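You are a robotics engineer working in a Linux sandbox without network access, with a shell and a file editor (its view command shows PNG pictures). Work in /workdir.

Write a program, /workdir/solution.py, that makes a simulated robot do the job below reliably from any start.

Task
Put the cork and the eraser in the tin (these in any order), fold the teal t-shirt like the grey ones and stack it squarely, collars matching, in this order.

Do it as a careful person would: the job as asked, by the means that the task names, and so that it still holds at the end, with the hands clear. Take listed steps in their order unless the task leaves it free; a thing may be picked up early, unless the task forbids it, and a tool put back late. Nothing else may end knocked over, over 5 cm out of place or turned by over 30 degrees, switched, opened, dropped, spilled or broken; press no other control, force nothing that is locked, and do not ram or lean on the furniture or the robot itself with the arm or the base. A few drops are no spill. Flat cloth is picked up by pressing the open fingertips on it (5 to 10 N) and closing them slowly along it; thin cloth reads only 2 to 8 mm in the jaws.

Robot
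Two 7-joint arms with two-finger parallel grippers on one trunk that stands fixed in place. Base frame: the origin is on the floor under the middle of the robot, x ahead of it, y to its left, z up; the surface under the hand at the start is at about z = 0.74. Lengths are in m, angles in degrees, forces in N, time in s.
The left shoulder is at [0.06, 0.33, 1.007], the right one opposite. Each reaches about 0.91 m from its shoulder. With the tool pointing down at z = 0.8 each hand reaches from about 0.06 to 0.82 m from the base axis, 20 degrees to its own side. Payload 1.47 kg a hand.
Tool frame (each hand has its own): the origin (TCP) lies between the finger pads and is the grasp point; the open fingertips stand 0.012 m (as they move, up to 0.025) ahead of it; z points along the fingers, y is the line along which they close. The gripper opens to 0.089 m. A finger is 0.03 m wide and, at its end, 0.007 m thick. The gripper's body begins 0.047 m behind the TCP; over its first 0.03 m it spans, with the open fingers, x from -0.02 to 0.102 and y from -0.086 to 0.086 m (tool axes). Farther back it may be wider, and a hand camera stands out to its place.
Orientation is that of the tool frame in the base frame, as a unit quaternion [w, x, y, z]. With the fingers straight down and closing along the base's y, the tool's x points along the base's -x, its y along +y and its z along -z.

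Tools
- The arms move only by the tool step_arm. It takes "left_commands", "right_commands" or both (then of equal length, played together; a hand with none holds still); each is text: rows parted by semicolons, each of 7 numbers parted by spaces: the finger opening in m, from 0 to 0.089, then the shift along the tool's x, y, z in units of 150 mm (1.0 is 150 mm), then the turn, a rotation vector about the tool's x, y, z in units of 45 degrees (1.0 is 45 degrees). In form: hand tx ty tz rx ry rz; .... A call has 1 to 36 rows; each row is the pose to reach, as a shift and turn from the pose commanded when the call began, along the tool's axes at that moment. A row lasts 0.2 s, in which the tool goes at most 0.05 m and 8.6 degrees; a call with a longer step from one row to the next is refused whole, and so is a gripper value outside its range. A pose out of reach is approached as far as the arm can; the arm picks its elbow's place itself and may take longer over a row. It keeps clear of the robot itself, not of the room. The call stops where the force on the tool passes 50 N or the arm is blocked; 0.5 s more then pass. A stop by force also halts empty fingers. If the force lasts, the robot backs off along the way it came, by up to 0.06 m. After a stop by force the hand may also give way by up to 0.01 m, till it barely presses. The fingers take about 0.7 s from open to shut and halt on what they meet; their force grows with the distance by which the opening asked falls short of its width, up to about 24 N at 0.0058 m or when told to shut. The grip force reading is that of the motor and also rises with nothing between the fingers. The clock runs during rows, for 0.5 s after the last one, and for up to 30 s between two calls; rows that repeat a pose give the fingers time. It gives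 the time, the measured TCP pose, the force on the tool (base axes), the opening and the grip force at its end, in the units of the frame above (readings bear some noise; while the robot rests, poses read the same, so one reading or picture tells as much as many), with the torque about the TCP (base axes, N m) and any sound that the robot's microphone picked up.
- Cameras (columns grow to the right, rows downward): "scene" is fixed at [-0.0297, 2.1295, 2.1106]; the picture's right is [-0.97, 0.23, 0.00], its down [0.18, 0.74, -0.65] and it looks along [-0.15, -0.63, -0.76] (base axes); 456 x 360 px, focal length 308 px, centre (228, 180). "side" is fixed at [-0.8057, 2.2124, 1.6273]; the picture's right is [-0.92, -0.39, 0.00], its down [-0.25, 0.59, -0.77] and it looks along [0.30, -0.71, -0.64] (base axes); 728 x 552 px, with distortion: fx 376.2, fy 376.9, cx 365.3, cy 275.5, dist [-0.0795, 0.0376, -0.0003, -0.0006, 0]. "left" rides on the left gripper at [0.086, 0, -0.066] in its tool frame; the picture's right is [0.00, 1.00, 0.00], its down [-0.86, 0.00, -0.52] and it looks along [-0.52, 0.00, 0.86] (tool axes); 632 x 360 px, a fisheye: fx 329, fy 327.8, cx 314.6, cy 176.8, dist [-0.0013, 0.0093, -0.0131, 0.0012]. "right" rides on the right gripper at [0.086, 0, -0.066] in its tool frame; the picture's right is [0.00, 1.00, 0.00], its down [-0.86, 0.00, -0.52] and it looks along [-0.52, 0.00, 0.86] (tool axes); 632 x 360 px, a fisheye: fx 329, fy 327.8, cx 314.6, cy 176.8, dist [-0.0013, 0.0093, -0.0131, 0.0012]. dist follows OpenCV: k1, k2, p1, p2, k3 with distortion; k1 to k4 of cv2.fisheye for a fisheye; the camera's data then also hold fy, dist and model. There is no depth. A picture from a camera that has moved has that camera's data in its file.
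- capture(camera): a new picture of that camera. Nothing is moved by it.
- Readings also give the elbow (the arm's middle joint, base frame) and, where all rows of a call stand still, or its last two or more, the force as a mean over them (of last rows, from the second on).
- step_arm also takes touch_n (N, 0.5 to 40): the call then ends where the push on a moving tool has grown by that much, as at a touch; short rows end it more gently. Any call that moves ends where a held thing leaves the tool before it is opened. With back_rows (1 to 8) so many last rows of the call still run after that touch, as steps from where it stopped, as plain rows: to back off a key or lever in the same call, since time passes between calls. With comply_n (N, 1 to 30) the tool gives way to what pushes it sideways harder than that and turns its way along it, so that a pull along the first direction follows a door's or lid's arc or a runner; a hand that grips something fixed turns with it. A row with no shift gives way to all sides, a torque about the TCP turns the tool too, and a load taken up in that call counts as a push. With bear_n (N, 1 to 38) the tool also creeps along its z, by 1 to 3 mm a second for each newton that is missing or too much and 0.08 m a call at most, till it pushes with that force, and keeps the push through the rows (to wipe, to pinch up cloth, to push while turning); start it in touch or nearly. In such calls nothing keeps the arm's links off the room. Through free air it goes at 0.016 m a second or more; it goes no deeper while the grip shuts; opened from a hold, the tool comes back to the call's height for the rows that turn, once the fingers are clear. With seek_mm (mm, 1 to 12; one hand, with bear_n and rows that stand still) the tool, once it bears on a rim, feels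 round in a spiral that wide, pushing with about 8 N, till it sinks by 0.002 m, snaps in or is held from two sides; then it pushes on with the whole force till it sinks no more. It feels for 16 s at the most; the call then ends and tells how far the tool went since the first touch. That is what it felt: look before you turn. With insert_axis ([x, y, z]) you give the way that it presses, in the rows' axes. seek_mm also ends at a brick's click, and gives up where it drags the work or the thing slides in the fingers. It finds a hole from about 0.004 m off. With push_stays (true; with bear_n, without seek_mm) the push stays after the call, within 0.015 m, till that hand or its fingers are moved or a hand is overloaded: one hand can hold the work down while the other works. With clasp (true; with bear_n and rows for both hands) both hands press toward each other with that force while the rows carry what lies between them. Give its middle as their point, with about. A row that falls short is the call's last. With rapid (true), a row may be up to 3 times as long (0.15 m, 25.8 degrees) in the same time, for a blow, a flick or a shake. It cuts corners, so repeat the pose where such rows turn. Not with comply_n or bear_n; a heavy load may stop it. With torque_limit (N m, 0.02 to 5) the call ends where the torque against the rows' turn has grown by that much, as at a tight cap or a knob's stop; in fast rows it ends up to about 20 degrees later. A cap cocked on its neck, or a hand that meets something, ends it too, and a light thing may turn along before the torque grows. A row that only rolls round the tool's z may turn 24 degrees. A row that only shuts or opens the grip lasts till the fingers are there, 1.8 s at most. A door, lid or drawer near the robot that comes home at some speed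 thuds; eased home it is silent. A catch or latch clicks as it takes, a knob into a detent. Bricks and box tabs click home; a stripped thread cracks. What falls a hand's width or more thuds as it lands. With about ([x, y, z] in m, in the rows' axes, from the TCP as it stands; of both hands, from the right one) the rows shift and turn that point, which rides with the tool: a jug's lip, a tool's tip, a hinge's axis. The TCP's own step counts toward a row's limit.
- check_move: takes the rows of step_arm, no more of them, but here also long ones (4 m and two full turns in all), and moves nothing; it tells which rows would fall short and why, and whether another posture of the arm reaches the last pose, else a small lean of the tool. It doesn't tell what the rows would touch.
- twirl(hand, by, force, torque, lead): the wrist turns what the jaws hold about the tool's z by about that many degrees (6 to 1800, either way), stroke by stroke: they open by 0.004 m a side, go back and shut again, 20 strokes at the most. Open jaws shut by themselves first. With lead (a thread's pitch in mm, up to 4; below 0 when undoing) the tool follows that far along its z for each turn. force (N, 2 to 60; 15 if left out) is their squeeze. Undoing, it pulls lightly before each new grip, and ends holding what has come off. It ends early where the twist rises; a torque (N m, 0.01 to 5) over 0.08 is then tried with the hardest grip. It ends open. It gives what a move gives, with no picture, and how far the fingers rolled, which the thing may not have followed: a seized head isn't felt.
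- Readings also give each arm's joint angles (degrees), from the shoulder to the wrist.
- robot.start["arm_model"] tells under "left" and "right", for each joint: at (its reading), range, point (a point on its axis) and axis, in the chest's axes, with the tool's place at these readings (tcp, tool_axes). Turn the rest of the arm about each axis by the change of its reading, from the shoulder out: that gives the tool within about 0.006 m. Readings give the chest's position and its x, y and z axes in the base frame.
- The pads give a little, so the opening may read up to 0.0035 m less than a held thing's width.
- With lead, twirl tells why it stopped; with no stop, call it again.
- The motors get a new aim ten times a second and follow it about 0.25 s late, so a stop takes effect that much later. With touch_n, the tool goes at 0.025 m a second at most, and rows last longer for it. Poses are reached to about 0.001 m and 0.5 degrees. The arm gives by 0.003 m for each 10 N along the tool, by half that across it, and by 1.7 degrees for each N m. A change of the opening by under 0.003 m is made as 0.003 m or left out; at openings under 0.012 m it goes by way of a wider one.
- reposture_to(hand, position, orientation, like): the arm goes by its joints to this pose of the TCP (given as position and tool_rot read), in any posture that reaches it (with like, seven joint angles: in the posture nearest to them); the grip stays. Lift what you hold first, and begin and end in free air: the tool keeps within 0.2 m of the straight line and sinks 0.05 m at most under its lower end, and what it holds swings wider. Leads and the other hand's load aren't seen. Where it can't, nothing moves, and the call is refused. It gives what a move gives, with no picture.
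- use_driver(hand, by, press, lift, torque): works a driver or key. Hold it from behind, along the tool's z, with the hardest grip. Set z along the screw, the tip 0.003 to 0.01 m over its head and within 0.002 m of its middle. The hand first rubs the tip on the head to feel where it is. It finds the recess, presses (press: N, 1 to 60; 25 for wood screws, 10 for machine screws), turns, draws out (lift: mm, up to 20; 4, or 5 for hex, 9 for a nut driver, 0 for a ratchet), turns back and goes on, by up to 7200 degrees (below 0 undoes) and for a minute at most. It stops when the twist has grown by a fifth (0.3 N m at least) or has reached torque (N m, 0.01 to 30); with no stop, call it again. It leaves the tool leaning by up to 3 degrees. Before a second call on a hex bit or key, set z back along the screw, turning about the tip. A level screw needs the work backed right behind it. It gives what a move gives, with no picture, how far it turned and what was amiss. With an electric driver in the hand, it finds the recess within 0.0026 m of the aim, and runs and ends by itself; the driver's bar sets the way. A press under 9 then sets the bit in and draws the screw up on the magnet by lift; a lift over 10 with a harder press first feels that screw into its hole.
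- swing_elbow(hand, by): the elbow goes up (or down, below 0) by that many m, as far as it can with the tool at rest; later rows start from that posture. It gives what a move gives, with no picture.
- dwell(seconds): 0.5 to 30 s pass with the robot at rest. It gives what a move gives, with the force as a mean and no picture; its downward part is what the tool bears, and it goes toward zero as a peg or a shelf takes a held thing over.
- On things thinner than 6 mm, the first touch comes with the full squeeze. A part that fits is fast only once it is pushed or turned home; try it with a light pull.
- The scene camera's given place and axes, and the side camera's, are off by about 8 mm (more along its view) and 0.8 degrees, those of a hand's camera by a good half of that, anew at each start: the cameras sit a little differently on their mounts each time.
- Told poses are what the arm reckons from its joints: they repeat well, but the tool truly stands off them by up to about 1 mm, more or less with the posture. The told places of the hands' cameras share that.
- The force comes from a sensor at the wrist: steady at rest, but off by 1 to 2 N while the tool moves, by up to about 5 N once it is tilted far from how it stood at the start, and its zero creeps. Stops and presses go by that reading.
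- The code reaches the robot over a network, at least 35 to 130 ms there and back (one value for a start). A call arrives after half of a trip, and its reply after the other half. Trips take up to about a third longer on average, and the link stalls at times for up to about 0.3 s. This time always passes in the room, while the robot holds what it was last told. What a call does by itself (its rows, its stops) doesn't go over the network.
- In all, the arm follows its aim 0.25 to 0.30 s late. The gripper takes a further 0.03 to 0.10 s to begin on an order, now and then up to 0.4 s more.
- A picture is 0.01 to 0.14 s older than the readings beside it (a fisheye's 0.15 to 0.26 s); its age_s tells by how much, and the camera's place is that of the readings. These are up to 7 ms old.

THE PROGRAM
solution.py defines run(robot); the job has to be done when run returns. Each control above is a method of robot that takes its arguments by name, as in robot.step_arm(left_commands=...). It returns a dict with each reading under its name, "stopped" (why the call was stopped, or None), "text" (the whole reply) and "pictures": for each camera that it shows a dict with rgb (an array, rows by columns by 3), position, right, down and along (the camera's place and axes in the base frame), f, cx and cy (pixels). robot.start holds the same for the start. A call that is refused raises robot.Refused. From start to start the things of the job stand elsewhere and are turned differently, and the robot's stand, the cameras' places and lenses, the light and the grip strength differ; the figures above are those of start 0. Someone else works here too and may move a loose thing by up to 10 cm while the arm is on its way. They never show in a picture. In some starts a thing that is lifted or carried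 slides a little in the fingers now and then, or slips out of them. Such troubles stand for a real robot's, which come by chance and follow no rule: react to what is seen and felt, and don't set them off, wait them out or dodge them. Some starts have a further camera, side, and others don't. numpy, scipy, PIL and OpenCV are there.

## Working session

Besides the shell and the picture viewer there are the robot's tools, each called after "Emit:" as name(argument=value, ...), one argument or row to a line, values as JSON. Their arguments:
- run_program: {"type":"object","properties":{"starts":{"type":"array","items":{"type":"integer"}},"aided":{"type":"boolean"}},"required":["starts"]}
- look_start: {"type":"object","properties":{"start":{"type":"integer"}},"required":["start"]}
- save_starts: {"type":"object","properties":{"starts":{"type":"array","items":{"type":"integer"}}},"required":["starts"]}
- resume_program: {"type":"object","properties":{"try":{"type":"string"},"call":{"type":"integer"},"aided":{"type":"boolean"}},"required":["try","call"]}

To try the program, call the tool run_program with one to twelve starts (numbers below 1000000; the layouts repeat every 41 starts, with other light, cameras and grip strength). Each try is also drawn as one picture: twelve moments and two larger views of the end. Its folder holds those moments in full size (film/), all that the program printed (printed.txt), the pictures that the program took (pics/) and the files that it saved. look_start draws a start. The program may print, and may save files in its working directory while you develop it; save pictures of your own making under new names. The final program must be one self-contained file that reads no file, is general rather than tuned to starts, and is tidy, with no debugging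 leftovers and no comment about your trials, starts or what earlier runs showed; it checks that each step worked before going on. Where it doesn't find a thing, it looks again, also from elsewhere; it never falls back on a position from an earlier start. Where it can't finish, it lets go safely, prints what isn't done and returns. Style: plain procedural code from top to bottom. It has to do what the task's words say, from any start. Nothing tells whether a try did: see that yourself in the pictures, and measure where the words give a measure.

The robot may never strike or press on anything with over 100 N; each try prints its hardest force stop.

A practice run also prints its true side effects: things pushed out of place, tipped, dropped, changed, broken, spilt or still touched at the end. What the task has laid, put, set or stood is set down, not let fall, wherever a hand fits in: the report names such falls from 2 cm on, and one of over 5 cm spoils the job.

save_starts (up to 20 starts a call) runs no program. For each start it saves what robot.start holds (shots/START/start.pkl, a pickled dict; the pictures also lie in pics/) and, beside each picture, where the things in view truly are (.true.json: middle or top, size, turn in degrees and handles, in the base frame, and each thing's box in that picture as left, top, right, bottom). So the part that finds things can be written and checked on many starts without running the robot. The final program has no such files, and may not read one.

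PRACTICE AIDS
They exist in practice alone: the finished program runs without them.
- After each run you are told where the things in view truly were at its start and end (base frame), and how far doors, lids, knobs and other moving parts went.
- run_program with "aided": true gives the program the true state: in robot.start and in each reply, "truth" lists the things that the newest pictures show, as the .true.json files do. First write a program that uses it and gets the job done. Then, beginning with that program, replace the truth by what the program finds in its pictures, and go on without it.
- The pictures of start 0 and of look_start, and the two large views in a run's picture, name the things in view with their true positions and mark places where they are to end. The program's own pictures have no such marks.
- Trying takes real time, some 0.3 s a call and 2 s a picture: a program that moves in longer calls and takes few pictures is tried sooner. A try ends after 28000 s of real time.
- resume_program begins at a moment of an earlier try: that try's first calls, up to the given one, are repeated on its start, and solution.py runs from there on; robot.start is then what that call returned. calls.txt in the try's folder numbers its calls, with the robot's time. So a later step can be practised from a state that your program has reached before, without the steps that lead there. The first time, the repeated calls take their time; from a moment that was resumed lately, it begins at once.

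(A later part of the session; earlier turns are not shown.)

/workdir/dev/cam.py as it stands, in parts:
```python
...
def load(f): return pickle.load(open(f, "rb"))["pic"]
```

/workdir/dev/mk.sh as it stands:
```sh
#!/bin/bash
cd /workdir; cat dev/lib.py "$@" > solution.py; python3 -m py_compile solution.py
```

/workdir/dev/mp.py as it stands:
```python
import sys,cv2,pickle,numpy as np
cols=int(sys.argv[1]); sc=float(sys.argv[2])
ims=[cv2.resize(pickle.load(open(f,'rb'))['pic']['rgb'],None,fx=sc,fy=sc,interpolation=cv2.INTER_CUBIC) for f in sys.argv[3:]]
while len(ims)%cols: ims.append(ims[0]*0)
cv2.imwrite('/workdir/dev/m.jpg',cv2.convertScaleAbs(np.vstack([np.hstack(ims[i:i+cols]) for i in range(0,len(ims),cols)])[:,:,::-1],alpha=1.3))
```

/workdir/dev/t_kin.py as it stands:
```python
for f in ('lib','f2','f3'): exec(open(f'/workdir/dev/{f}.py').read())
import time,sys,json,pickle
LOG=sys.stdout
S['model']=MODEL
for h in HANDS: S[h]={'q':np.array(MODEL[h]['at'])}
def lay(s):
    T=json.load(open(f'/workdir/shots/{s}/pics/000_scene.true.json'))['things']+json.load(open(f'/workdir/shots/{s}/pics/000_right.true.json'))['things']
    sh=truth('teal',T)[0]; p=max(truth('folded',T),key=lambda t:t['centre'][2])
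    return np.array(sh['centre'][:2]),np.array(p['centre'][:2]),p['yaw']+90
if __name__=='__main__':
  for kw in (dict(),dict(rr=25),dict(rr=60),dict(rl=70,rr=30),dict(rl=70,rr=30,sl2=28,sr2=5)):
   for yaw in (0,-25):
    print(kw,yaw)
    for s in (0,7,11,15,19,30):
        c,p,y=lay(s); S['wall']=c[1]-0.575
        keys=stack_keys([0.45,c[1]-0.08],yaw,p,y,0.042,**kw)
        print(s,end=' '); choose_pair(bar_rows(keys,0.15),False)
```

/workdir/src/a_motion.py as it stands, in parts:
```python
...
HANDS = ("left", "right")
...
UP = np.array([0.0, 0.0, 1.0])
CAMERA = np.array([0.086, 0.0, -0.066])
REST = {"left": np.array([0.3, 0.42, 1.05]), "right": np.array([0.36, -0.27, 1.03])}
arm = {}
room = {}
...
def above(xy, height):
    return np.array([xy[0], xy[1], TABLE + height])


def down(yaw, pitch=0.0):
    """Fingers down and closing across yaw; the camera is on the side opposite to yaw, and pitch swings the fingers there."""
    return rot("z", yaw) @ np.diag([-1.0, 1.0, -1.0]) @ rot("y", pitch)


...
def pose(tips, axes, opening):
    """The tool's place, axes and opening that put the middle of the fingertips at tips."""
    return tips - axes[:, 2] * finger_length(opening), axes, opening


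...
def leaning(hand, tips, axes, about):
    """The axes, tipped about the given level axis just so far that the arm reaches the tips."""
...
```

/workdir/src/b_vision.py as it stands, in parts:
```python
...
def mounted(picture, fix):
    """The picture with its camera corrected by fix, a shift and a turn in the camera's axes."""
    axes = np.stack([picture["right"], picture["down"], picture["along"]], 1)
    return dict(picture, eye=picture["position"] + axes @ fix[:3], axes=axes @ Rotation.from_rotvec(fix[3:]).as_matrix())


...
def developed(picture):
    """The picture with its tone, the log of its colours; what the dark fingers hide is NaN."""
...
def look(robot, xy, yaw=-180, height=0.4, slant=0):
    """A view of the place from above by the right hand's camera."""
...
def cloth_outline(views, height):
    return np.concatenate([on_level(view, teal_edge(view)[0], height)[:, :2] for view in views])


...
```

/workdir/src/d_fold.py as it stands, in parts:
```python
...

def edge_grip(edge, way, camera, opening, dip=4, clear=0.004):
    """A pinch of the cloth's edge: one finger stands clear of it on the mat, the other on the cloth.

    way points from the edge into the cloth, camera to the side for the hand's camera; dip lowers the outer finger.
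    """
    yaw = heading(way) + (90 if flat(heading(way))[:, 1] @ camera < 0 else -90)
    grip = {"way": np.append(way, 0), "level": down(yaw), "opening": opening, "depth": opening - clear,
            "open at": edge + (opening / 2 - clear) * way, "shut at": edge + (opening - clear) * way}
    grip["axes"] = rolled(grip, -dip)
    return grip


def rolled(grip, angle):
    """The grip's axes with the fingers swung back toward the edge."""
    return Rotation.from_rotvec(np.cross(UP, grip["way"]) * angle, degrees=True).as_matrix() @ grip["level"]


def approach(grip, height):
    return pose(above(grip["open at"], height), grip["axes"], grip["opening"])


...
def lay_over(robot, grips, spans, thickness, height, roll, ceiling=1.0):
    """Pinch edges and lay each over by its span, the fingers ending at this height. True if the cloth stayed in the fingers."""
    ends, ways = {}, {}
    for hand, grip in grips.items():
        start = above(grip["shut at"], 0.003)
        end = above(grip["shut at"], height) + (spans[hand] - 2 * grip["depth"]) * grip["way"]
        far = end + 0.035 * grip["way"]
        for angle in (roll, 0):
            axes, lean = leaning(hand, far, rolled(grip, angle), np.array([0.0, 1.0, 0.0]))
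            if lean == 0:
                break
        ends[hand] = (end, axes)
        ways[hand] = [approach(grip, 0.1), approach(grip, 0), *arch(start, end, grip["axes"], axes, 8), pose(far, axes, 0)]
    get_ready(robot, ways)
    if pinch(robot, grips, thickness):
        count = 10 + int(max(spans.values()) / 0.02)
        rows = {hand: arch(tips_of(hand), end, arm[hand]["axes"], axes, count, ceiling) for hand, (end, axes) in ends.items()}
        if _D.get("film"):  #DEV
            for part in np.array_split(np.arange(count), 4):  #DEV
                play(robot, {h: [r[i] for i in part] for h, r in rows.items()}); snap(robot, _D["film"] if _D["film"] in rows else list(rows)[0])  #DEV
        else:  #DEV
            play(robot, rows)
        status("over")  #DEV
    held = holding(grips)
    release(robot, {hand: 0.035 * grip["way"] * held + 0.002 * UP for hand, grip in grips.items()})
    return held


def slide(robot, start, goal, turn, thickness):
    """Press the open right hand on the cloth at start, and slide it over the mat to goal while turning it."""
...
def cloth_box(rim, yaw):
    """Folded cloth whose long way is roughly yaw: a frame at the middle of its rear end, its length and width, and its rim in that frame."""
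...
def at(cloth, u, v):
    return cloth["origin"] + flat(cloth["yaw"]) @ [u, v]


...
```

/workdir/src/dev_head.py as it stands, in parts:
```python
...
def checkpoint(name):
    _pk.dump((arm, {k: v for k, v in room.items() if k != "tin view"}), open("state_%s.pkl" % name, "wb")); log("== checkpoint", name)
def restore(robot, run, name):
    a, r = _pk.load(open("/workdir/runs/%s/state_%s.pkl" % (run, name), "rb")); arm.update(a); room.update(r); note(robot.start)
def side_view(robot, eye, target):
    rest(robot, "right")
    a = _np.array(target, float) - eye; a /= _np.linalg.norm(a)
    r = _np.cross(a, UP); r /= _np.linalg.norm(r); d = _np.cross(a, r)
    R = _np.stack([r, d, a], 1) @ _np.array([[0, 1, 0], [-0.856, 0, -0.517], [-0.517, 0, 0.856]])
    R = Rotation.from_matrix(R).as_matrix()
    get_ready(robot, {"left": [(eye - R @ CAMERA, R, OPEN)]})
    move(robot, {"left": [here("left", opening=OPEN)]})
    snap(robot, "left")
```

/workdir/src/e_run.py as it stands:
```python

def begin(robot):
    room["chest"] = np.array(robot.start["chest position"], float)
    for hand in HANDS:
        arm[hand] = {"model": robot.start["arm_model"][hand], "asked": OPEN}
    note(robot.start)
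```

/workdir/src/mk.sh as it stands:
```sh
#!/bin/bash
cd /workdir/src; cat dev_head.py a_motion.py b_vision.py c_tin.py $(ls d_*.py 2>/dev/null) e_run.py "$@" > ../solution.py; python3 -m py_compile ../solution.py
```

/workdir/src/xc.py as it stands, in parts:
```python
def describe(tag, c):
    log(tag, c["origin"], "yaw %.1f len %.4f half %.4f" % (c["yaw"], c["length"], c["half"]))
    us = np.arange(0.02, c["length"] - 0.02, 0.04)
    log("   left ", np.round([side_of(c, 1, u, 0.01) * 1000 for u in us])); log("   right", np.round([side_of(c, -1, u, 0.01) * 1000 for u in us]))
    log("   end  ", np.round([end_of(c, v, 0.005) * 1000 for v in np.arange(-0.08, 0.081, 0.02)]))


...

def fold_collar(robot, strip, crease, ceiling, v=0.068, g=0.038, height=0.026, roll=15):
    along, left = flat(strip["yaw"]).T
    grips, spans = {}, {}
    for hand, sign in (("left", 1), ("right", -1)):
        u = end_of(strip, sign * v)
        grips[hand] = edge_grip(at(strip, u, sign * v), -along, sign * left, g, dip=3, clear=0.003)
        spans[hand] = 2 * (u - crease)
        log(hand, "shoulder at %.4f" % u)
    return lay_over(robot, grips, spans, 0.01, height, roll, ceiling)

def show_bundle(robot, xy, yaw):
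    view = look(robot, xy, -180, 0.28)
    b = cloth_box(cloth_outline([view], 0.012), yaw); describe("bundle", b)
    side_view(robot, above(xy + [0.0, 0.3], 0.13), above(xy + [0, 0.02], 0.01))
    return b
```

View /workdir/dev/m.jpg

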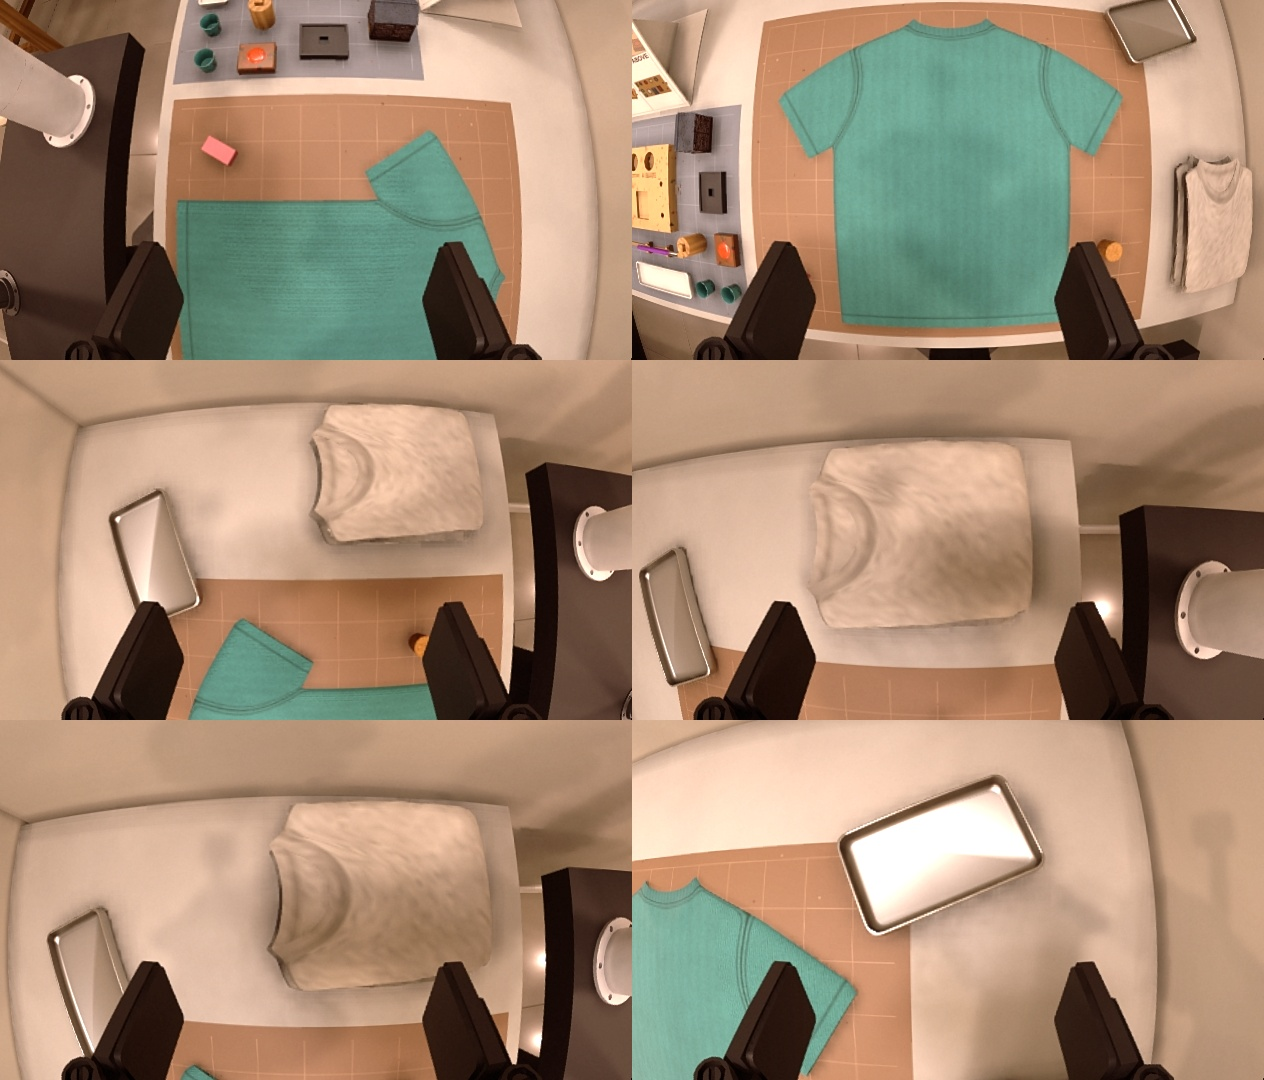

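```bash
cd /workdir/src; python3 - <<'E'
s=open('xc.py').read()
s=s.replace('for hand, sign in (("left", 1), ("right", -1)):','for hand, sign in zip(HANDS, (1, -1) if along[0] > 0 else (-1, 1)):')
open('xc.py','w').write(s)
E
cat > x3.py <<'E'
def run(robot):
    restore(robot, "025_start0", "tin")
    for h in HANDS: arm[h]["asked"] = arm[h]["width"]
    view = look(robot, np.array([0.51, 0.02]), -90, 0.33)
    strip = cloth_box(cloth_outline([view], 0.005), 0); describe("strip", strip)
    c = at(strip, 0.224, 0)
    slide(robot, c, c + [-0.015, 0], -180, 0.012)
    view = look(robot, np.array([0.49, 0.02]), -90, 0.33)
    strip = cloth_box(cloth_outline([view], 0.005), 180); describe("strip", strip)
    room["strip"] = strip; checkpoint("turned")
    _D["film"] = "left"
    fold_collar(robot, strip, 0.213, 0.05)
    show_bundle(robot, at(strip, 0.1, 0), 0)
E
./mk.sh xc.py x3.py
```

```text
(no output)
```

Emit:
resume_program(
  try="009_start0",
  call=40,
)

```text
start 0: the program crashed; ended at 169 s after 42 calls; force stops 2, the hardest at 58 N; side effects: ps shed is still touched; picture: runs/028_start0/film.png
truly, at the start (base frame, m): cork middle [0.401, -0.205, 0.757], turned -32.0 degrees; tin top [0.754, -0.316, 0.744], turned -68.0 degrees; eraser middle [0.349, 0.251, 0.748], turned 150.0 degrees; teal t-shirt middle [0.521, 0.02, 0.742], its own corners (two of the hem, then the upper outer ends) [[0.29, -0.146, 0.742], [0.289, 0.187, 0.742], [0.636, 0.273, 0.743], [0.636, -0.232, 0.743]], the middle of its top edge [0.724, 0.02, 0.742], 100% lying open; palette middle [0.393, 0.383, 0.749], turned -90.0 degrees; thimble cup middle [0.32, 0.381, 0.753], turned -90.0 degrees; model cradle middle [0.486, 0.41, 0.747], turned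 -90.0 degrees; folded grey t-shirt middle [0.426, -0.428, 0.771], turned -88.0 degrees; wooden painting handle middle [0.398, 0.453, 0.768], turned -90.0 degrees; folded grey t-shirt middle [0.436, -0.424, 0.75], turned -91.0 degrees; coal store middle [0.582, 0.44, 0.774], turned -90.0 degrees; thimble cup middle [0.32, 0.443, 0.753], turned -90.0 degrees
truly, at the end (base frame, m): cork middle [0.766, -0.345, 0.761], turned -33.0 degrees; tin top [0.755, -0.316, 0.744], turned -68.0 degrees; eraser middle [0.74, -0.284, 0.752], turned 180.0 degrees; teal t-shirt middle [0.554, 0.078, 0.756], its own corners (two of the hem, then the upper outer ends) [[0.612, 0.196, 0.758], [0.67, 0.125, 0.755], [0.524, 0.115, 0.774], [0.584, 0.043, 0.751]], the middle of its top edge [0.61, 0.135, 0.75], 27% lying open; coal store middle [0.599, 0.444, 0.774], turned -87.0 degrees; model cradle middle [0.486, 0.41, 0.747], turned -90.0 degrees; palette middle [0.393, 0.383, 0.749], turned -90.0 degrees; wooden painting handle middle [0.398, 0.453, 0.768], turned -90.0 degrees; thimble cup middle [0.32, 0.381, 0.753], turned -90.0 degrees; thimble cup middle [0.32, 0.443, 0.753], turned -90.0 degrees; folded grey t-shirt middle [0.426, -0.428, 0.771], turned -88.0 degrees; purple brush middle [0.374, 0.566, 0.756], turned 1.0 degrees; folded grey t-shirt middle [0.436, -0.424, 0.75], turned -91.0 degrees; drip tray middle [0.315, 0.579, 0.746], turned -90.0 degrees; painting stand leaflet middle [0.733, 0.685, 0.873], turned -90.0 degrees
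Traceback (most recent call last):
  File "solution.py", line 970, in run
    show_bundle(robot, at(strip, 0.1, 0), 0)
    ~~~~~~~~~~~^^^^^^^^^^^^^^^^^^^^^^^^^^^^^
  File "solution.py", line 956, in show_bundle
    side_view(robot, above(xy + [0.0, 0.3], 0.13), above(xy + [0, 0.02], 0.01))
    ~~~~~~~~~^^^^^^^^^^^^^^^^^^^^^^^^^^^^^^^^^^^^^^^^^^^^^^^^^^^^^^^^^^^^^^^^^^
  File "solution.py", line 25, in side_view
    get_ready(robot, {"left": [(eye - R @ CAMERA, R, OPEN)]})
    ~~~~~~~~~^^^^^^^^^^^^^^^^^^^^^^^^^^^^^^^^^^^^^^^^^^^^^^^^
  File "solution.py", line 299, in get_ready
    raise Stuck("the arms do not reach the place")
<run_path>.Stuck: the arms do not reach the place
```

```bash
cd /workdir; cat runs/028_start0/log.txt; python3 dev/mp.py 2 1.0 runs/028_start0/v0[1-8].pkl
```

```text
  94.1 plan ['right'] 0.00 gap 0.341 wall 0.066 faults 0.00 0.00
  96.9 picture v01
  96.9 strip [0.2889 0.0224] yaw -0.7 len 0.4433 half 0.0926
  96.9    left  [95. 95. 94. 94. 94. 93. 92. 90. 89. 88. 88.]
  96.9    right [93. 93. 97. 95. 94. 93. 92. 92. 92. 93. 90.]
  96.9    end   [427. 440. 438. 431. 429. 431. 438. 442. 430.]
  96.9 plan ['right'] 0.00 gap 0.289 wall 0.161 faults 0.00 0.00
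 104.2 pressed | l tip=[0.3001 0.4203 0.2846] F=[ 0.  -0.1  0.4] w=0.0241 | r tip=[0.5134 0.0204 0.005 ] F=[-1.  -1.   3.9] w=0.0806
 114.4 slid | l tip=[0.3001 0.4202 0.2846] F=[-0.4 -0.2  0.2] w=0.0241 | r tip=[0.4986 0.0204 0.0051] F=[ 0.1 -0.1  4.4] w=0.0799
 116.9 plan ['right'] 0.00 gap 0.330 wall 0.072 faults 0.00 0.00
 121.0 picture v02
 121.0 strip [0.645  0.1709] yaw 216.8 len 0.4072 half 0.0867
 121.0    left  [106. 111. 114. 117. 118. 116. 112. 114. 114. 109.]
 121.0    right [51. 85. 80. 62. 50. 57. 62. 67. 70. 68.]
 121.0    end   [407. 377. 395. 407. 407. 407. 407. 402. 405.]
 121.0 == checkpoint turned
 121.0 left shoulder at 0.3753
 121.0 right shoulder at 0.4073
 121.0 plan ['left', 'right'] 0.96 gap 0.028 wall 0.081 faults 0.75 0.00
 135.7 pressed | l tip=[0.3175 0.0094 0.0027] F=[-1.7  1.2  6.3] w=0.0385 | r tip=[ 0.3734 -0.1178  0.0025] F=[-1.1 -1.3  6.3] w=0.0382
 138.4 pinched | l tip=[0.3328 0.0193 0.0035] F=[-1.5 -0.9  6.7] w=0.0061 | r tip=[ 0.3886 -0.1056  0.003 ] F=[-1.7 -0.6  6.2] w=0.0029
 140.6 picture v03
 142.8 picture v04
 145.6 picture v05
 147.7 picture v06
 147.7 over | l tip=[0.5357 0.1743 0.0261] F=[ 0.2 -0.9  0.7] w=0.0047 | r tip=[0.6421 0.0849 0.0257] F=[-1.7  0.5  0.1] w=0.0029
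 158.3 plan ['right'] 0.00 gap 0.174 wall 0.161 faults 0.00 0.00
 161.6 picture v07
 161.6 bundle [0.4637 0.1399] yaw 39.1 len 0.1566 half 0.0953
 161.6    left  [95. 95. 95.]
 161.6    right [199. 199. 198.]
 161.6    end   [146. 144. 149. 143. 141. 157. 157. 157. 157.]
 165.3 plan ['left'] 0.00 gap 0.521 wall 0.046 faults 0.00 0.00
 168.0 plan ['left'] 0.00 gap 0.521 wall 0.046 faults 0.00 0.00
```

View /workdir/dev/m.jpg

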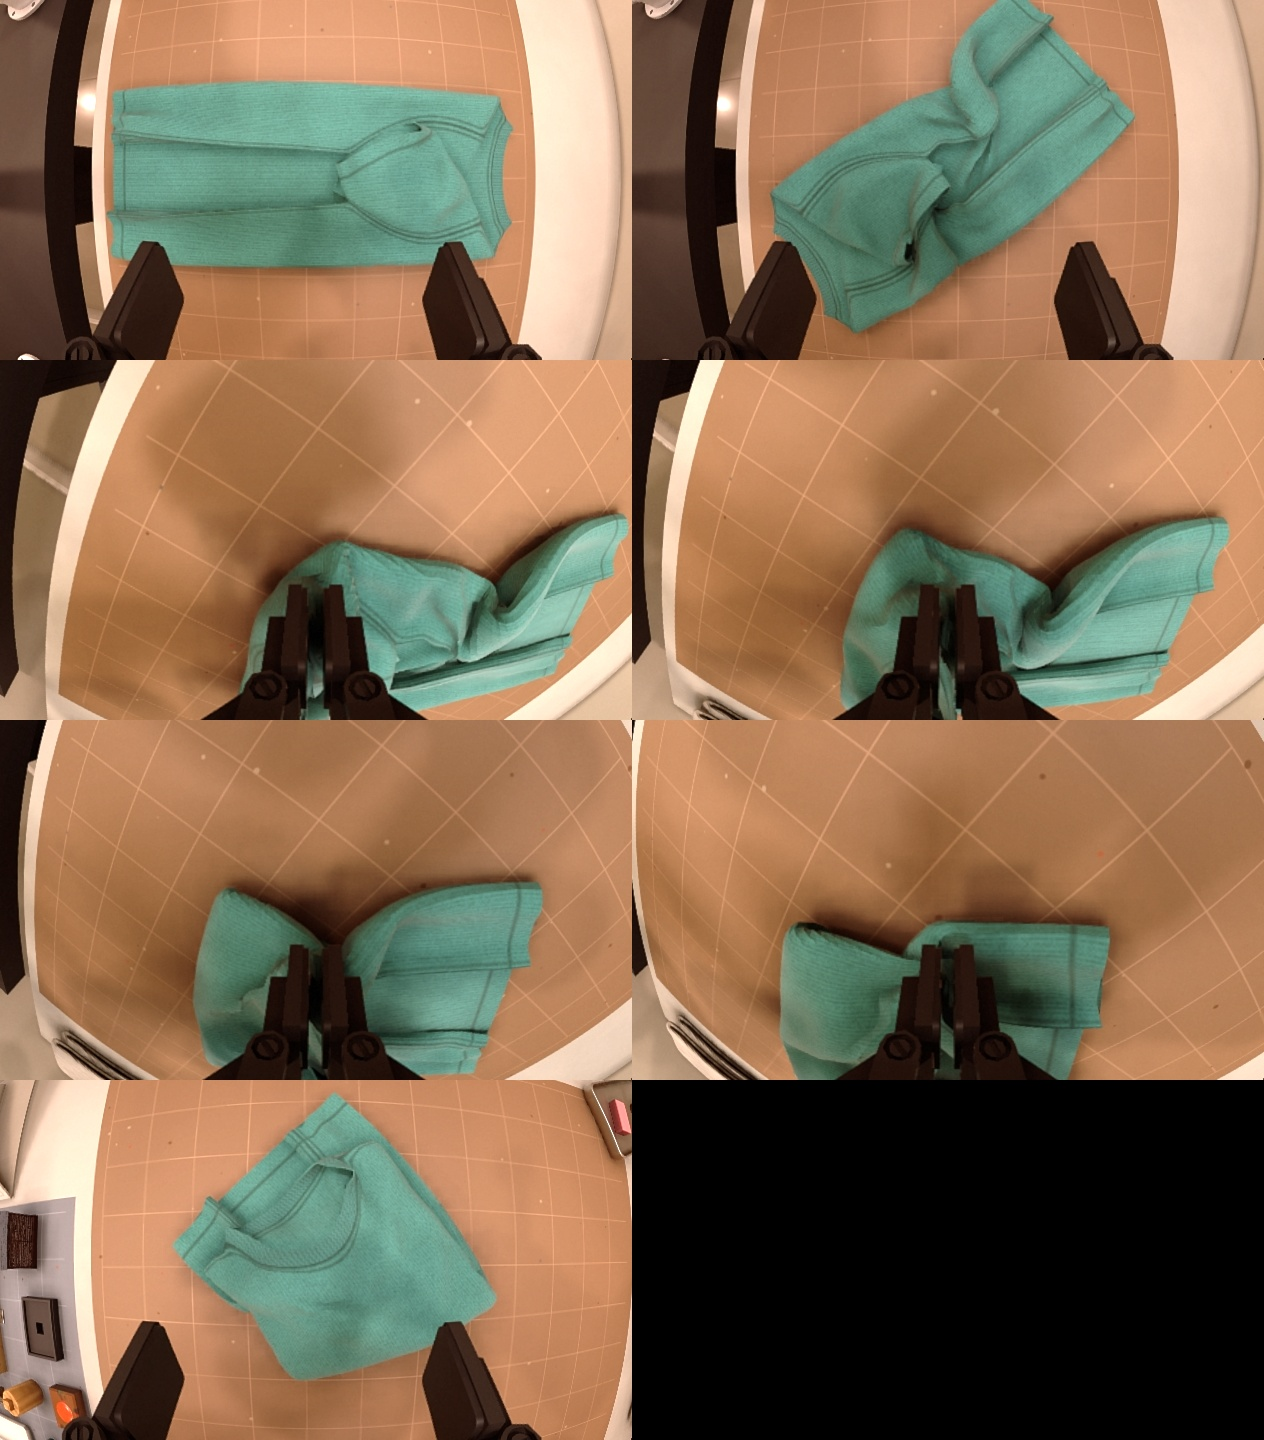

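```bash
cd /workdir/src; python3 - <<'E'
s=open('d_fold.py').read()
s=s.replace('def edge_grip(edge, way, camera, opening, dip=4, clear=0.004):','def edge_grip(edge, way, camera, opening, dip=4, clear=0.004, pitch=0):')
s=s.replace('"level": down(yaw), "opening"','"level": down(yaw, pitch), "opening"')
s=s.replace('ways[hand] = [approach(grip, 0.1), approach(grip, 0),','hover = above(grip["open at"], 0.1)\n        ways[hand] = [pose(hover, leaning(hand, hover, grip["axes"], SIDEWAYS)[0], grip["opening"]), approach(grip, 0),')
s=s.replace('rolled(grip, angle), np.array([0.0, 1.0, 0.0]))','rolled(grip, angle), SIDEWAYS)')
open('d_fold.py','w').write(s)
s=open('a_motion.py').read()
s=s.replace('CAMERA =','SIDEWAYS = np.array([0.0, 1.0, 0.0])\nCAMERA =',1)
open('a_motion.py','w').write(s)
s=open('xc.py').read()
s=s.replace('dip=3, clear=0.003)','dip=3, clear=0.003, pitch=-splay)').replace('roll=15):','roll=15, splay=5):')
s=s.replace('''    side_view(robot, above(xy + [0.0, 0.3], 0.13), above(xy + [0, 0.02], 0.01))''','''    side_view(robot, above([xy[0], 0.25], 0.15), above(xy + [0, 0.02], 0.01))''')
open('xc.py','w').write(s)
E
cat > x3.py <<'E'
def run(robot):
    restore(robot, "025_start0", "tin")
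    for h in HANDS: arm[h]["asked"] = arm[h]["width"]
    slide(robot, np.array([0.38, 0.02]), np.array([0.355, 0.02]), 0, 0.01)
    view = look(robot, np.array([0.49, 0.02]), -90, 0.33)
    strip = cloth_box(cloth_outline([view], 0.005), 0); describe("strip", strip)
    room["strip"] = strip; checkpoint("slid")
    _D["film"] = "left"
    fold_collar(robot, strip, 0.213, 0.05)
    show_bundle(robot, at(strip, 0.1, 0), 180)
E
./mk.sh xc.py x3.py
```

```text
(no output)
```

Emit:
resume_program(
  try="009_start0",
  call=40,
)

```text
start 0: the program crashed; ended at 159 s after 36 calls; force stops 0; side effects: none; picture: runs/029_start0/film.png
truly, at the start (base frame, m): cork middle [0.401, -0.205, 0.757], turned -32.0 degrees; tin top [0.754, -0.316, 0.744], turned -68.0 degrees; eraser middle [0.349, 0.251, 0.748], turned 150.0 degrees; teal t-shirt middle [0.521, 0.02, 0.742], its own corners (two of the hem, then the upper outer ends) [[0.29, -0.146, 0.742], [0.289, 0.187, 0.742], [0.636, 0.273, 0.743], [0.636, -0.232, 0.743]], the middle of its top edge [0.724, 0.02, 0.742], 100% lying open; palette middle [0.393, 0.383, 0.749], turned -90.0 degrees; thimble cup middle [0.32, 0.381, 0.753], turned -90.0 degrees; model cradle middle [0.486, 0.41, 0.747], turned -90.0 degrees; folded grey t-shirt middle [0.426, -0.428, 0.771], turned -88.0 degrees; wooden painting handle middle [0.398, 0.453, 0.768], turned -90.0 degrees; folded grey t-shirt middle [0.436, -0.424, 0.75], turned -91.0 degrees; coal store middle [0.582, 0.44, 0.774], turned -90.0 degrees; thimble cup middle [0.32, 0.443, 0.753], turned -90.0 degrees
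truly, at the end (base frame, m): cork middle [0.766, -0.345, 0.761], turned -33.0 degrees; tin top [0.755, -0.316, 0.744], turned -68.0 degrees; eraser middle [0.74, -0.284, 0.752], turned 180.0 degrees; teal t-shirt middle [0.37, 0.017, 0.753], its own corners (two of the hem, then the upper outer ends) [[0.253, -0.018, 0.757], [0.257, 0.069, 0.754], [0.36, -0.032, 0.754], [0.397, 0.033, 0.745]], the middle of its top edge [0.274, 0.022, 0.747], 28% lying open; palette middle [0.393, 0.383, 0.749], turned -90.0 degrees; thimble cup middle [0.32, 0.381, 0.753], turned -90.0 degrees; model cradle middle [0.486, 0.41, 0.747], turned -90.0 degrees; thimble cup middle [0.32, 0.443, 0.753], turned -90.0 degrees; wooden painting handle middle [0.399, 0.452, 0.768], turned -89.0 degrees; folded grey t-shirt middle [0.426, -0.428, 0.771], turned -88.0 degrees; folded grey t-shirt middle [0.436, -0.424, 0.75], turned -91.0 degrees; coal store middle [0.582, 0.44, 0.774], turned -90.0 degrees; purple brush middle [0.374, 0.566, 0.756], turned 1.0 degrees; drip tray middle [0.315, 0.579, 0.746], turned -90.0 degrees
Traceback (most recent call last):
  File "solution.py", line 969, in run
    show_bundle(robot, at(strip, 0.1, 0), 180)
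    ~~~~~~~~~~~^^^^^^^^^^^^^^^^^^^^^^^^^^^^^^^
  File "solution.py", line 958, in show_bundle
    side_view(robot, above([xy[0], 0.25], 0.15), above(xy + [0, 0.02], 0.01))
    ~~~~~~~~~^^^^^^^^^^^^^^^^^^^^^^^^^^^^^^^^^^^^^^^^^^^^^^^^^^^^^^^^^^^^^^^^
  File "solution.py", line 25, in side_view
    get_ready(robot, {"left": [(eye - R @ CAMERA, R, OPEN)]})
    ~~~~~~~~~^^^^^^^^^^^^^^^^^^^^^^^^^^^^^^^^^^^^^^^^^^^^^^^^
  File "solution.py", line 300, in get_ready
    raise Stuck("the arms do not reach the place")
<run_path>.Stuck: the arms do not reach the place
```

```bash
cd /workdir; cat runs/029_start0/log.txt; python3 dev/mp.py 2 1.0 runs/029_start0/v0[1-8].pkl
```

```text
  92.1 plan ['right'] 0.00 gap 0.129 wall 0.161 faults 0.00 0.00
  99.1 pressed | l tip=[0.3501 0.2708 0.2348] F=[-0.3  0.   0.2] w=0.0241 | r tip=[0.3801 0.0205 0.0062] F=[-0.2 -0.2  2.2] w=0.0803
 100.5 slid | l tip=[0.3501 0.2708 0.2348] F=[-0.3  0.   0.4] w=0.0241 | r tip=[0.3554 0.0198 0.0055] F=[ 1.4 -0.3  3. ] w=0.0806
 105.9 plan ['right'] 0.00 gap 0.330 wall 0.103 faults 0.00 0.00
 108.7 picture v01
 108.7 strip [0.2668 0.0218] yaw -0.8 len 0.4413 half 0.0932
 108.7    left  [96. 96. 95. 95. 94. 93. 92. 91. 90. 89. 88.]
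 108.7    right [93. 93. 97. 95. 94. 93. 92. 92. 92. 93. 89.]
 108.7    end   [425. 438. 436. 429. 427. 429. 436. 441. 428.]
 108.7 == checkpoint slid
 108.7 left shoulder at 0.4410
 108.7 right shoulder at 0.4376
 108.7 plan ['left', 'right'] 0.00 gap 0.076 wall 0.112 faults 0.00 0.00
 123.6 pressed | l tip=[0.6931 0.0835 0.0047] F=[-0.5  0.6  5.8] w=0.0389 | r tip=[ 0.6875 -0.0511  0.0033] F=[-1.3 -1.   6.4] w=0.0382
 126.8 pinched | l tip=[0.6758 0.0836 0.0054] F=[ 0.9 -0.3  5.7] w=0.0025 | r tip=[ 0.6695 -0.0501  0.0045] F=[0.9 0.  5.7] w=0.0014
 129.0 picture v02
 131.4 picture v03
 133.7 picture v04
 136.2 picture v05
 136.2 over | l tip=[0.2879 0.09   0.0269] F=[0.4 1.2 0.4] w=0.0025 | r tip=[ 0.2891 -0.0463  0.0258] F=[0.  0.2 0.4] w=0.0014
 147.2 plan ['right'] 0.00 gap 0.248 wall 0.161 faults 0.00 0.00
 151.0 picture v06
 151.0 bundle [0.4678 0.0151] yaw 178.0 len 0.2147 half 0.0965
 151.0    left  [95. 96. 97. 98. 95.]
 151.0    right [101.  97.  96.  97.  98.]
 151.0    end   [213. 212. 213. 211. 215. 215. 215. 211. 214.]
 155.0 plan ['left'] 0.00 gap 0.440 wall 0.044 faults 0.00 0.00
 157.6 !! the left wrist leant on something, up to 44 N
 157.6 plan ['left'] 0.00 gap 0.440 wall 0.044 faults 0.00 0.00
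 159.4 !! the left wrist leant on something, up to 55 N
```

View /workdir/dev/m.jpg

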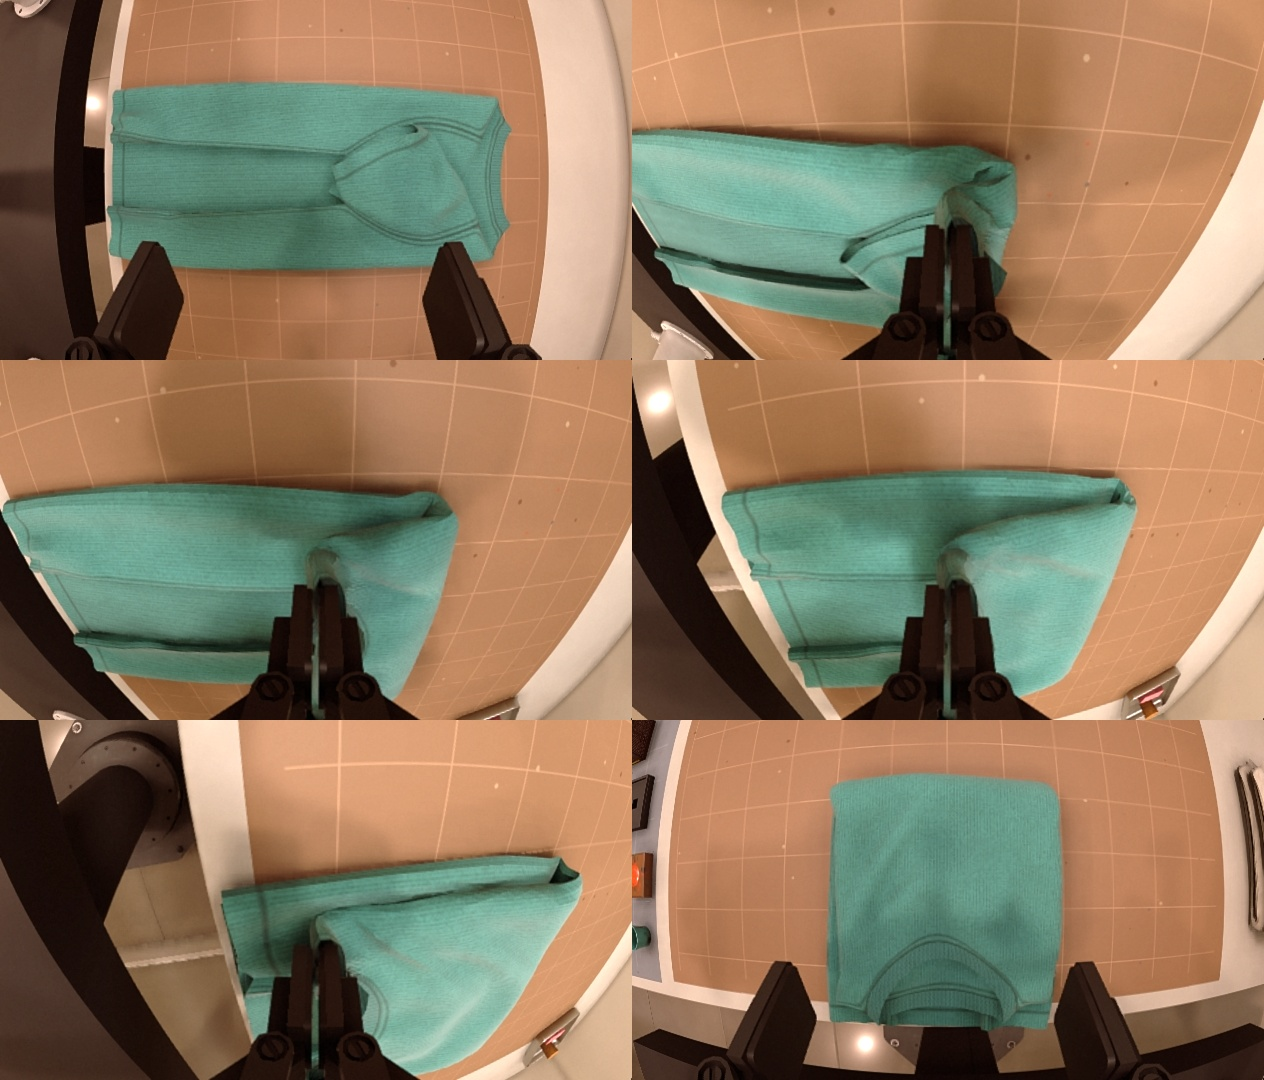

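```bash
cd /workdir; python3 - <<'E'
import re
s=open('src/dev_head.py').read()
s=s[:s.index('def side_view')]
open('src/dev_head.py','w').write(s)
s=open('src/xc.py').read()
s=re.sub(r'    side_view.*\n','    look(robot, xy, -90, 0.2, 40)\n',s)
open('src/xc.py','w').write(s)
E
cat dev/t_lay.py | head -40; ls shots/0 shots/0/pics; python3 -c "
import json
for t in json.load(open('shots/0/pics/000_right.true.json')) if False else []: print(t)
"; sed -n '/^def run/,$p' runs/009_start0/solution.py
```

```text
exec(open('/workdir/dev/t_kin.py').read().split("if __name__")[0])
for s in range(41):
    c,p,y=lay(s)
    B=rot('z',y)[:2,:2]
    sh=np.array([0.06,0.33])
    d=lambda u,v: np.linalg.norm(p+B@[u,v]-sh)
    print(s,np.round(c,2),np.round(p,3),round(y),'wallgap %.3f'%(min((p+B@[u,-0.0945])[1] for u in(-.115,.115))-(c[1]-0.575)),'nearwall %.2f farleft %.2f nearleft %.2f'%(d(-0.075,-0.075),d(0.09,0.065),d(-0.075,0.06)))
shots/0:
pics
start.pkl

shots/0/pics:
000_left.json
000_left.png
000_left.true.json
000_right.json
000_right.png
000_right.true.json
000_scene.json
000_scene.png
000_scene.true.json
000_side.json
000_side.png
000_side.true.json
def run(robot):
    oc = setup(robot)
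    tidy(robot, oc)
    fold_side(robot, 1, oc[1], oc[2], S["cy"] + 0.092)
    park(robot, "right"); look(robot, "left", [0.5, S["cy"]], "a"); park(robot, "left")
    fold_side(robot, -1, oc[0] + [0, 0.003], oc[3] + [0, 0.002], S["cy"] - 0.092)
    park(robot, "left"); look(robot, "right", [0.5, S["cy"]], "b")
```

```bash
cd /workdir; python3 dev/t_lay.py; sed -n '/^def fold_side(/,/^def /p' runs/009_start0/solution.py; sed -n '/^def lay(/,/^$/p' dev/t_kin.py
```

```text
0 [0.52 0.02] [ 0.426 -0.428] 2 wallgap 0.029 nearwall 0.89 farleft 0.83 nearleft 0.76
1 [0.52 0.07] [ 0.465 -0.333] -1 wallgap 0.076 nearwall 0.81 farleft 0.78 nearleft 0.69
2 [0.52 0.02] [ 0.438 -0.415] -5 wallgap 0.036 nearwall 0.87 farleft 0.84 nearleft 0.75
3 [0.52 0.02] [ 0.449 -0.424] 4 wallgap 0.029 nearwall 0.89 farleft 0.83 nearleft 0.77
4 [0.47 0.07] [ 0.386 -0.371] -3 wallgap 0.034 nearwall 0.81 farleft 0.77 nearleft 0.69
5 [0.52 0.02] [ 0.399 -0.413] -2 wallgap 0.044 nearwall 0.86 farleft 0.81 nearleft 0.73
6 [0.47 0.02] [ 0.378 -0.423] 2 wallgap 0.034 nearwall 0.87 farleft 0.80 nearleft 0.74
7 [0.57 0.02] [ 0.5   -0.417] 1 wallgap 0.042 nearwall 0.90 farleft 0.86 nearleft 0.78
8 [0.52 0.02] [ 0.441 -0.372] 0 wallgap 0.088 nearwall 0.84 farleft 0.79 nearleft 0.71
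9 [0.52 0.07] [ 0.444 -0.377] 2 wallgap 0.030 nearwall 0.84 farleft 0.79 nearleft 0.72
10 [0.52 0.07] [ 0.43  -0.354] -4 wallgap 0.049 nearwall 0.81 farleft 0.78 nearleft 0.69
11 [0.47 0.07] [ 0.364 -0.332] -18 wallgap 0.048 nearwall 0.74 farleft 0.75 nearleft 0.63
12 [0.47 0.07] [ 0.467 -0.327] -6 wallgap 0.072 nearwall 0.79 farleft 0.78 nearleft 0.68
13 [0.47 0.07] [ 0.393 -0.368] -1 wallgap 0.041 nearwall 0.81 farleft 0.76 nearleft 0.69
14 [0.47 0.07] [ 0.398 -0.367] -3 wallgap 0.038 nearwall 0.81 farleft 0.77 nearleft 0.69
15 [0.52 0.07] [ 0.533 -0.335] 25 wallgap 0.036 nearwall 0.88 farleft 0.77 nearleft 0.75
16 [0.47 0.02] [ 0.386 -0.427] 1 wallgap 0.032 nearwall 0.87 farleft 0.81 nearleft 0.74
17 [0.57 0.07] [ 0.5   -0.368] 1 wallgap 0.041 nearwall 0.86 farleft 0.82 nearleft 0.74
18 [0.47 0.07] [ 0.393 -0.374] 3 wallgap 0.031 nearwall 0.83 farleft 0.76 nearleft 0.70
19 [ 0.47 -0.03] [ 0.4   -0.467] 8 wallgap 0.028 nearwall 0.92 farleft 0.83 nearleft 0.79
20 [0.47 0.07] [ 0.375 -0.337] 12 wallgap 0.052 nearwall 0.80 farleft 0.70 nearleft 0.66
21 [0.52 0.02] [ 0.437 -0.425] 1 wallgap 0.034 nearwall 0.88 farleft 0.83 nearleft 0.76
22 [0.52 0.02] [ 0.404 -0.409] 7 wallgap 0.038 nearwall 0.87 farleft 0.79 nearleft 0.74
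23 [0.52 0.07] [ 0.407 -0.366] -2 wallgap 0.041 nearwall 0.81 farleft 0.77 nearleft 0.69
24 [0.47 0.07] [ 0.429 -0.343] 7 wallgap 0.054 nearwall 0.82 farleft 0.75 nearleft 0.69
25 [0.52 0.02] [ 0.45  -0.418] -1 wallgap 0.041 nearwall 0.88 farleft 0.84 nearleft 0.76
26 [0.47 0.07] [ 0.344 -0.376] 0 wallgap 0.034 nearwall 0.81 farleft 0.74 nearleft 0.68
27 [0.57 0.02] [ 0.505 -0.376] -2 wallgap 0.081 nearwall 0.86 farleft 0.84 nearleft 0.74
28 [0.52 0.02] [ 0.42  -0.388] 8 wallgap 0.057 nearwall 0.86 farleft 0.78 nearleft 0.72
29 [0.52 0.02] [ 0.444 -0.425] 3 wallgap 0.030 nearwall 0.89 farleft 0.83 nearleft 0.76
30 [0.47 0.07] [ 0.355 -0.31 ] -7 wallgap 0.087 nearwall 0.74 farleft 0.71 nearleft 0.62
31 [0.47 0.07] [ 0.388 -0.369] 1 wallgap 0.040 nearwall 0.82 farleft 0.76 nearleft 0.69
32 [0.52 0.07] [ 0.48  -0.334] -4 wallgap 0.069 nearwall 0.81 farleft 0.79 nearleft 0.69
33 [0.47 0.07] [ 0.408 -0.339] -10 wallgap 0.053 nearwall 0.78 farleft 0.77 nearleft 0.66
34 [0.47 0.07] [ 0.4   -0.368] 1 wallgap 0.041 nearwall 0.82 farleft 0.76 nearleft 0.69
35 [ 0.47 -0.03] [ 0.438 -0.457] -3 wallgap 0.048 nearwall 0.91 farleft 0.87 nearleft 0.79
36 [0.47 0.07] [ 0.495 -0.34 ] 1 wallgap 0.069 nearwall 0.83 farleft 0.80 nearleft 0.71
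37 [0.47 0.07] [ 0.403 -0.363] -5 wallgap 0.038 nearwall 0.80 farleft 0.77 nearleft 0.68
38 [0.52 0.07] [ 0.45  -0.368] 1 wallgap 0.041 nearwall 0.84 farleft 0.79 nearleft 0.71
39 [0.47 0.07] [ 0.37  -0.356] -3 wallgap 0.049 nearwall 0.79 farleft 0.74 nearleft 0.67
40 [0.52 0.02] [ 0.435 -0.425] 1 wallgap 0.034 nearwall 0.88 farleft 0.83 nearleft 0.76
def fold_side(robot, s, hem, cuff, fl, roll=20):
    far, near = ("left", "right") if s > 0 else ("right", "left")
    g = 0.034; R = rot("x", -4 * s) @ down(0)
    spec = {near: (hem + [0.02, s * (0.004 - g / 2)], R, g, (0, -s * g / 2)), far: (cuff + [-0.014, s * (0.001 - g / 2)], R, g, (0, -s * g / 2))}
    plan = {}
    for h, (c, R, g, d) in spec.items():
        t0 = P3(c + d, 0.003); t1 = P3([t0[0], 2 * fl - t0[1] + s * 0.008], 0.014)
        R1 = leaned(h, t1 - [0, s * 0.035, 0], rot("x", s * (roll if h == near else 0)) @ down(0), [0, 1, 0])
        plan[h] = (t0, t1, R1)
    for h in (far, near):
        c, R, g, d = spec[h]; t0, t1, R1 = plan[h]
        go_to(robot, h, through(h, [(tcp(P3(c, 0.12), R), R), (tcp(t0, R), R)]) + arc(h, t0, t1, R, R1, 10))
    pinch(robot, spec)
    play(robot, {h: arc(h, tipof(h), plan[h][1], S[h]["R"], plan[h][2], 22) for h in spec}); status("over")
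    move(robot, {h: [(None, None, 0.024)] for h in HANDS}, hold=1)
    move(robot, {h: [(S[h]["p"] + [0, -s * 0.035, 0.004],), (S[h]["p"] + [0, -s * 0.035, 0.12],)] for h in HANDS}, step=0.015)

def setup(robot):
def lay(s):
    T=json.load(open(f'/workdir/shots/{s}/pics/000_scene.true.json'))['things']+json.load(open(f'/workdir/shots/{s}/pics/000_right.true.json'))['things']
    sh=truth('teal',T)[0]; p=max(truth('folded',T),key=lambda t:t['centre'][2])
    return np.array(sh['centre'][:2]),np.array(p['centre'][:2]),p['yaw']+90
if __name__=='__main__':
  for kw in (dict(),dict(rr=25),dict(rr=60),dict(rl=70,rr=30),dict(rl=70,rr=30,sl2=28,sr2=5)):
   for yaw in (0,-25):
    print(kw,yaw)
    for s in (0,7,11,15,19,30):
        c,p,y=lay(s); S['wall']=c[1]-0.575
        keys=stack_keys([0.45,c[1]-0.08],yaw,p,y,0.042,**kw)
        print(s,end=' '); choose_pair(bar_rows(keys,0.15),False)
```

```bash
cd /workdir; cat > dev/load.py <<'E'
import pickle,sys,os
os.chdir('/workdir/dev')
exec(''.join(open('/workdir/src/'+f).read() for f in ['dev_head.py','a_motion.py','b_vision.py','c_tin.py']+sorted(x for x in os.listdir('/workdir/src') if x.startswith('d_'))+['e_run.py']))
def V(run,n):
    d=pickle.load(open('/workdir/runs/%s/v%02d.pkl'%(run,n),'rb')); return mounted(developed(d['pic']),d['fix'])
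E
python3 - <<'E'
exec(open('/workdir/dev/load.py').read())
for n in range(1,7):
    r=cloth_outline([V('029_start0',n)],0.004)
    print(n, np.percentile(r[:,0],[0.5,3,97,99.5]), np.percentile(r[:,1],[0.5,3,97,99.5]))
E
grep -h pinched runs/02[6-9]*/log.txt | cut -c1-200
```

```text
1 [0.2558 0.2621 0.7034 0.7092] [-0.0768 -0.0763  0.1178  0.1182]
2 [0.2999 0.3251 0.6127 0.6134] [-0.0899 -0.0897  0.1182  0.1186]
3 [0.2773 0.2892 0.5732 0.5735] [-0.1202 -0.0893  0.1192  0.1196]
4 [0.2601 0.2633 0.5296 0.5301] [-0.1546 -0.1416  0.1191  0.1193]
5 [0.2541 0.2546 0.5145 0.5172] [-0.1795 -0.177   0.119   0.1191]
6 [0.247  0.2498 0.4729 0.4732] [-0.082  -0.0816  0.1224  0.1229]
  89.1 pinched | l tip=[0.2995 0.4195 0.2975] F=[-0.2 -0.1  0.3] w=0.0889 | r tip=[ 0.6209 -0.2063  0.0016] F=[-0.2 -1.6  6.1] w=0.0032
 110.9 pinched | l tip=[0.62   0.2497 0.0015] F=[0.  1.6 6.1] w=0.0025 | r tip=[ 0.3599 -0.27    0.2647] F=[ 0.3 -0.3  0. ] w=0.0263
 141.2 pinched | l tip=[0.6319 0.1337 0.0033] F=[-0.8  1.9  5.5] w=0.0043 | r tip=[0.3092 0.1564 0.0019] F=[-0.1  1.1  5.2] w=0.0025
 169.1 pinched | l tip=[ 0.3092 -0.0855  0.0026] F=[-0.6 -1.6  5.8] w=0.0040 | r tip=[ 0.6318 -0.085   0.0036] F=[ 0.3 -1.4  5.4] w=0.0040
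 138.4 pinched | l tip=[0.3328 0.0193 0.0035] F=[-1.5 -0.9  6.7] w=0.0061 | r tip=[ 0.3886 -0.1056  0.003 ] F=[-1.7 -0.6  6.2] w=0.0029
 126.8 pinched | l tip=[0.6758 0.0836 0.0054] F=[ 0.9 -0.3  5.7] w=0.0025 | r tip=[ 0.6695 -0.0501  0.0045] F=[0.9 0.  5.7] w=0.0014
```

```bash
cd /workdir; cat > dev/zm.py <<'E'
import sys,cv2,pickle,numpy as np
# zm.py scale cols file:x0,y0,x1,y1 ...
sc=float(sys.argv[1]); cols=int(sys.argv[2]); ims=[]
for a in sys.argv[3:]:
    f,b=a.split(':'); x0,y0,x1,y1=map(int,b.split(','))
    ims.append(cv2.resize(pickle.load(open(f,'rb'))['pic']['rgb'][y0:y1,x0:x1],None,fx=sc,fy=sc,interpolation=cv2.INTER_CUBIC))
h=max(i.shape[0] for i in ims); w=max(i.shape[1] for i in ims)
ims=[cv2.copyMakeBorder(i,0,h-i.shape[0],0,w-i.shape[1],0) for i in ims]
while len(ims)%cols: ims.append(ims[0]*0)
cv2.imwrite('/workdir/dev/m.jpg',cv2.convertScaleAbs(np.vstack([np.hstack(ims[i:i+cols]) for i in range(0,len(ims),cols)])[:,:,::-1],alpha=1.4))
E
python3 dev/zm.py 2.4 2 runs/029_start0/v06.pkl:170,40,460,330 runs/029_start0/v01.pkl:90,60,380,300
```

```text
(no output)
```

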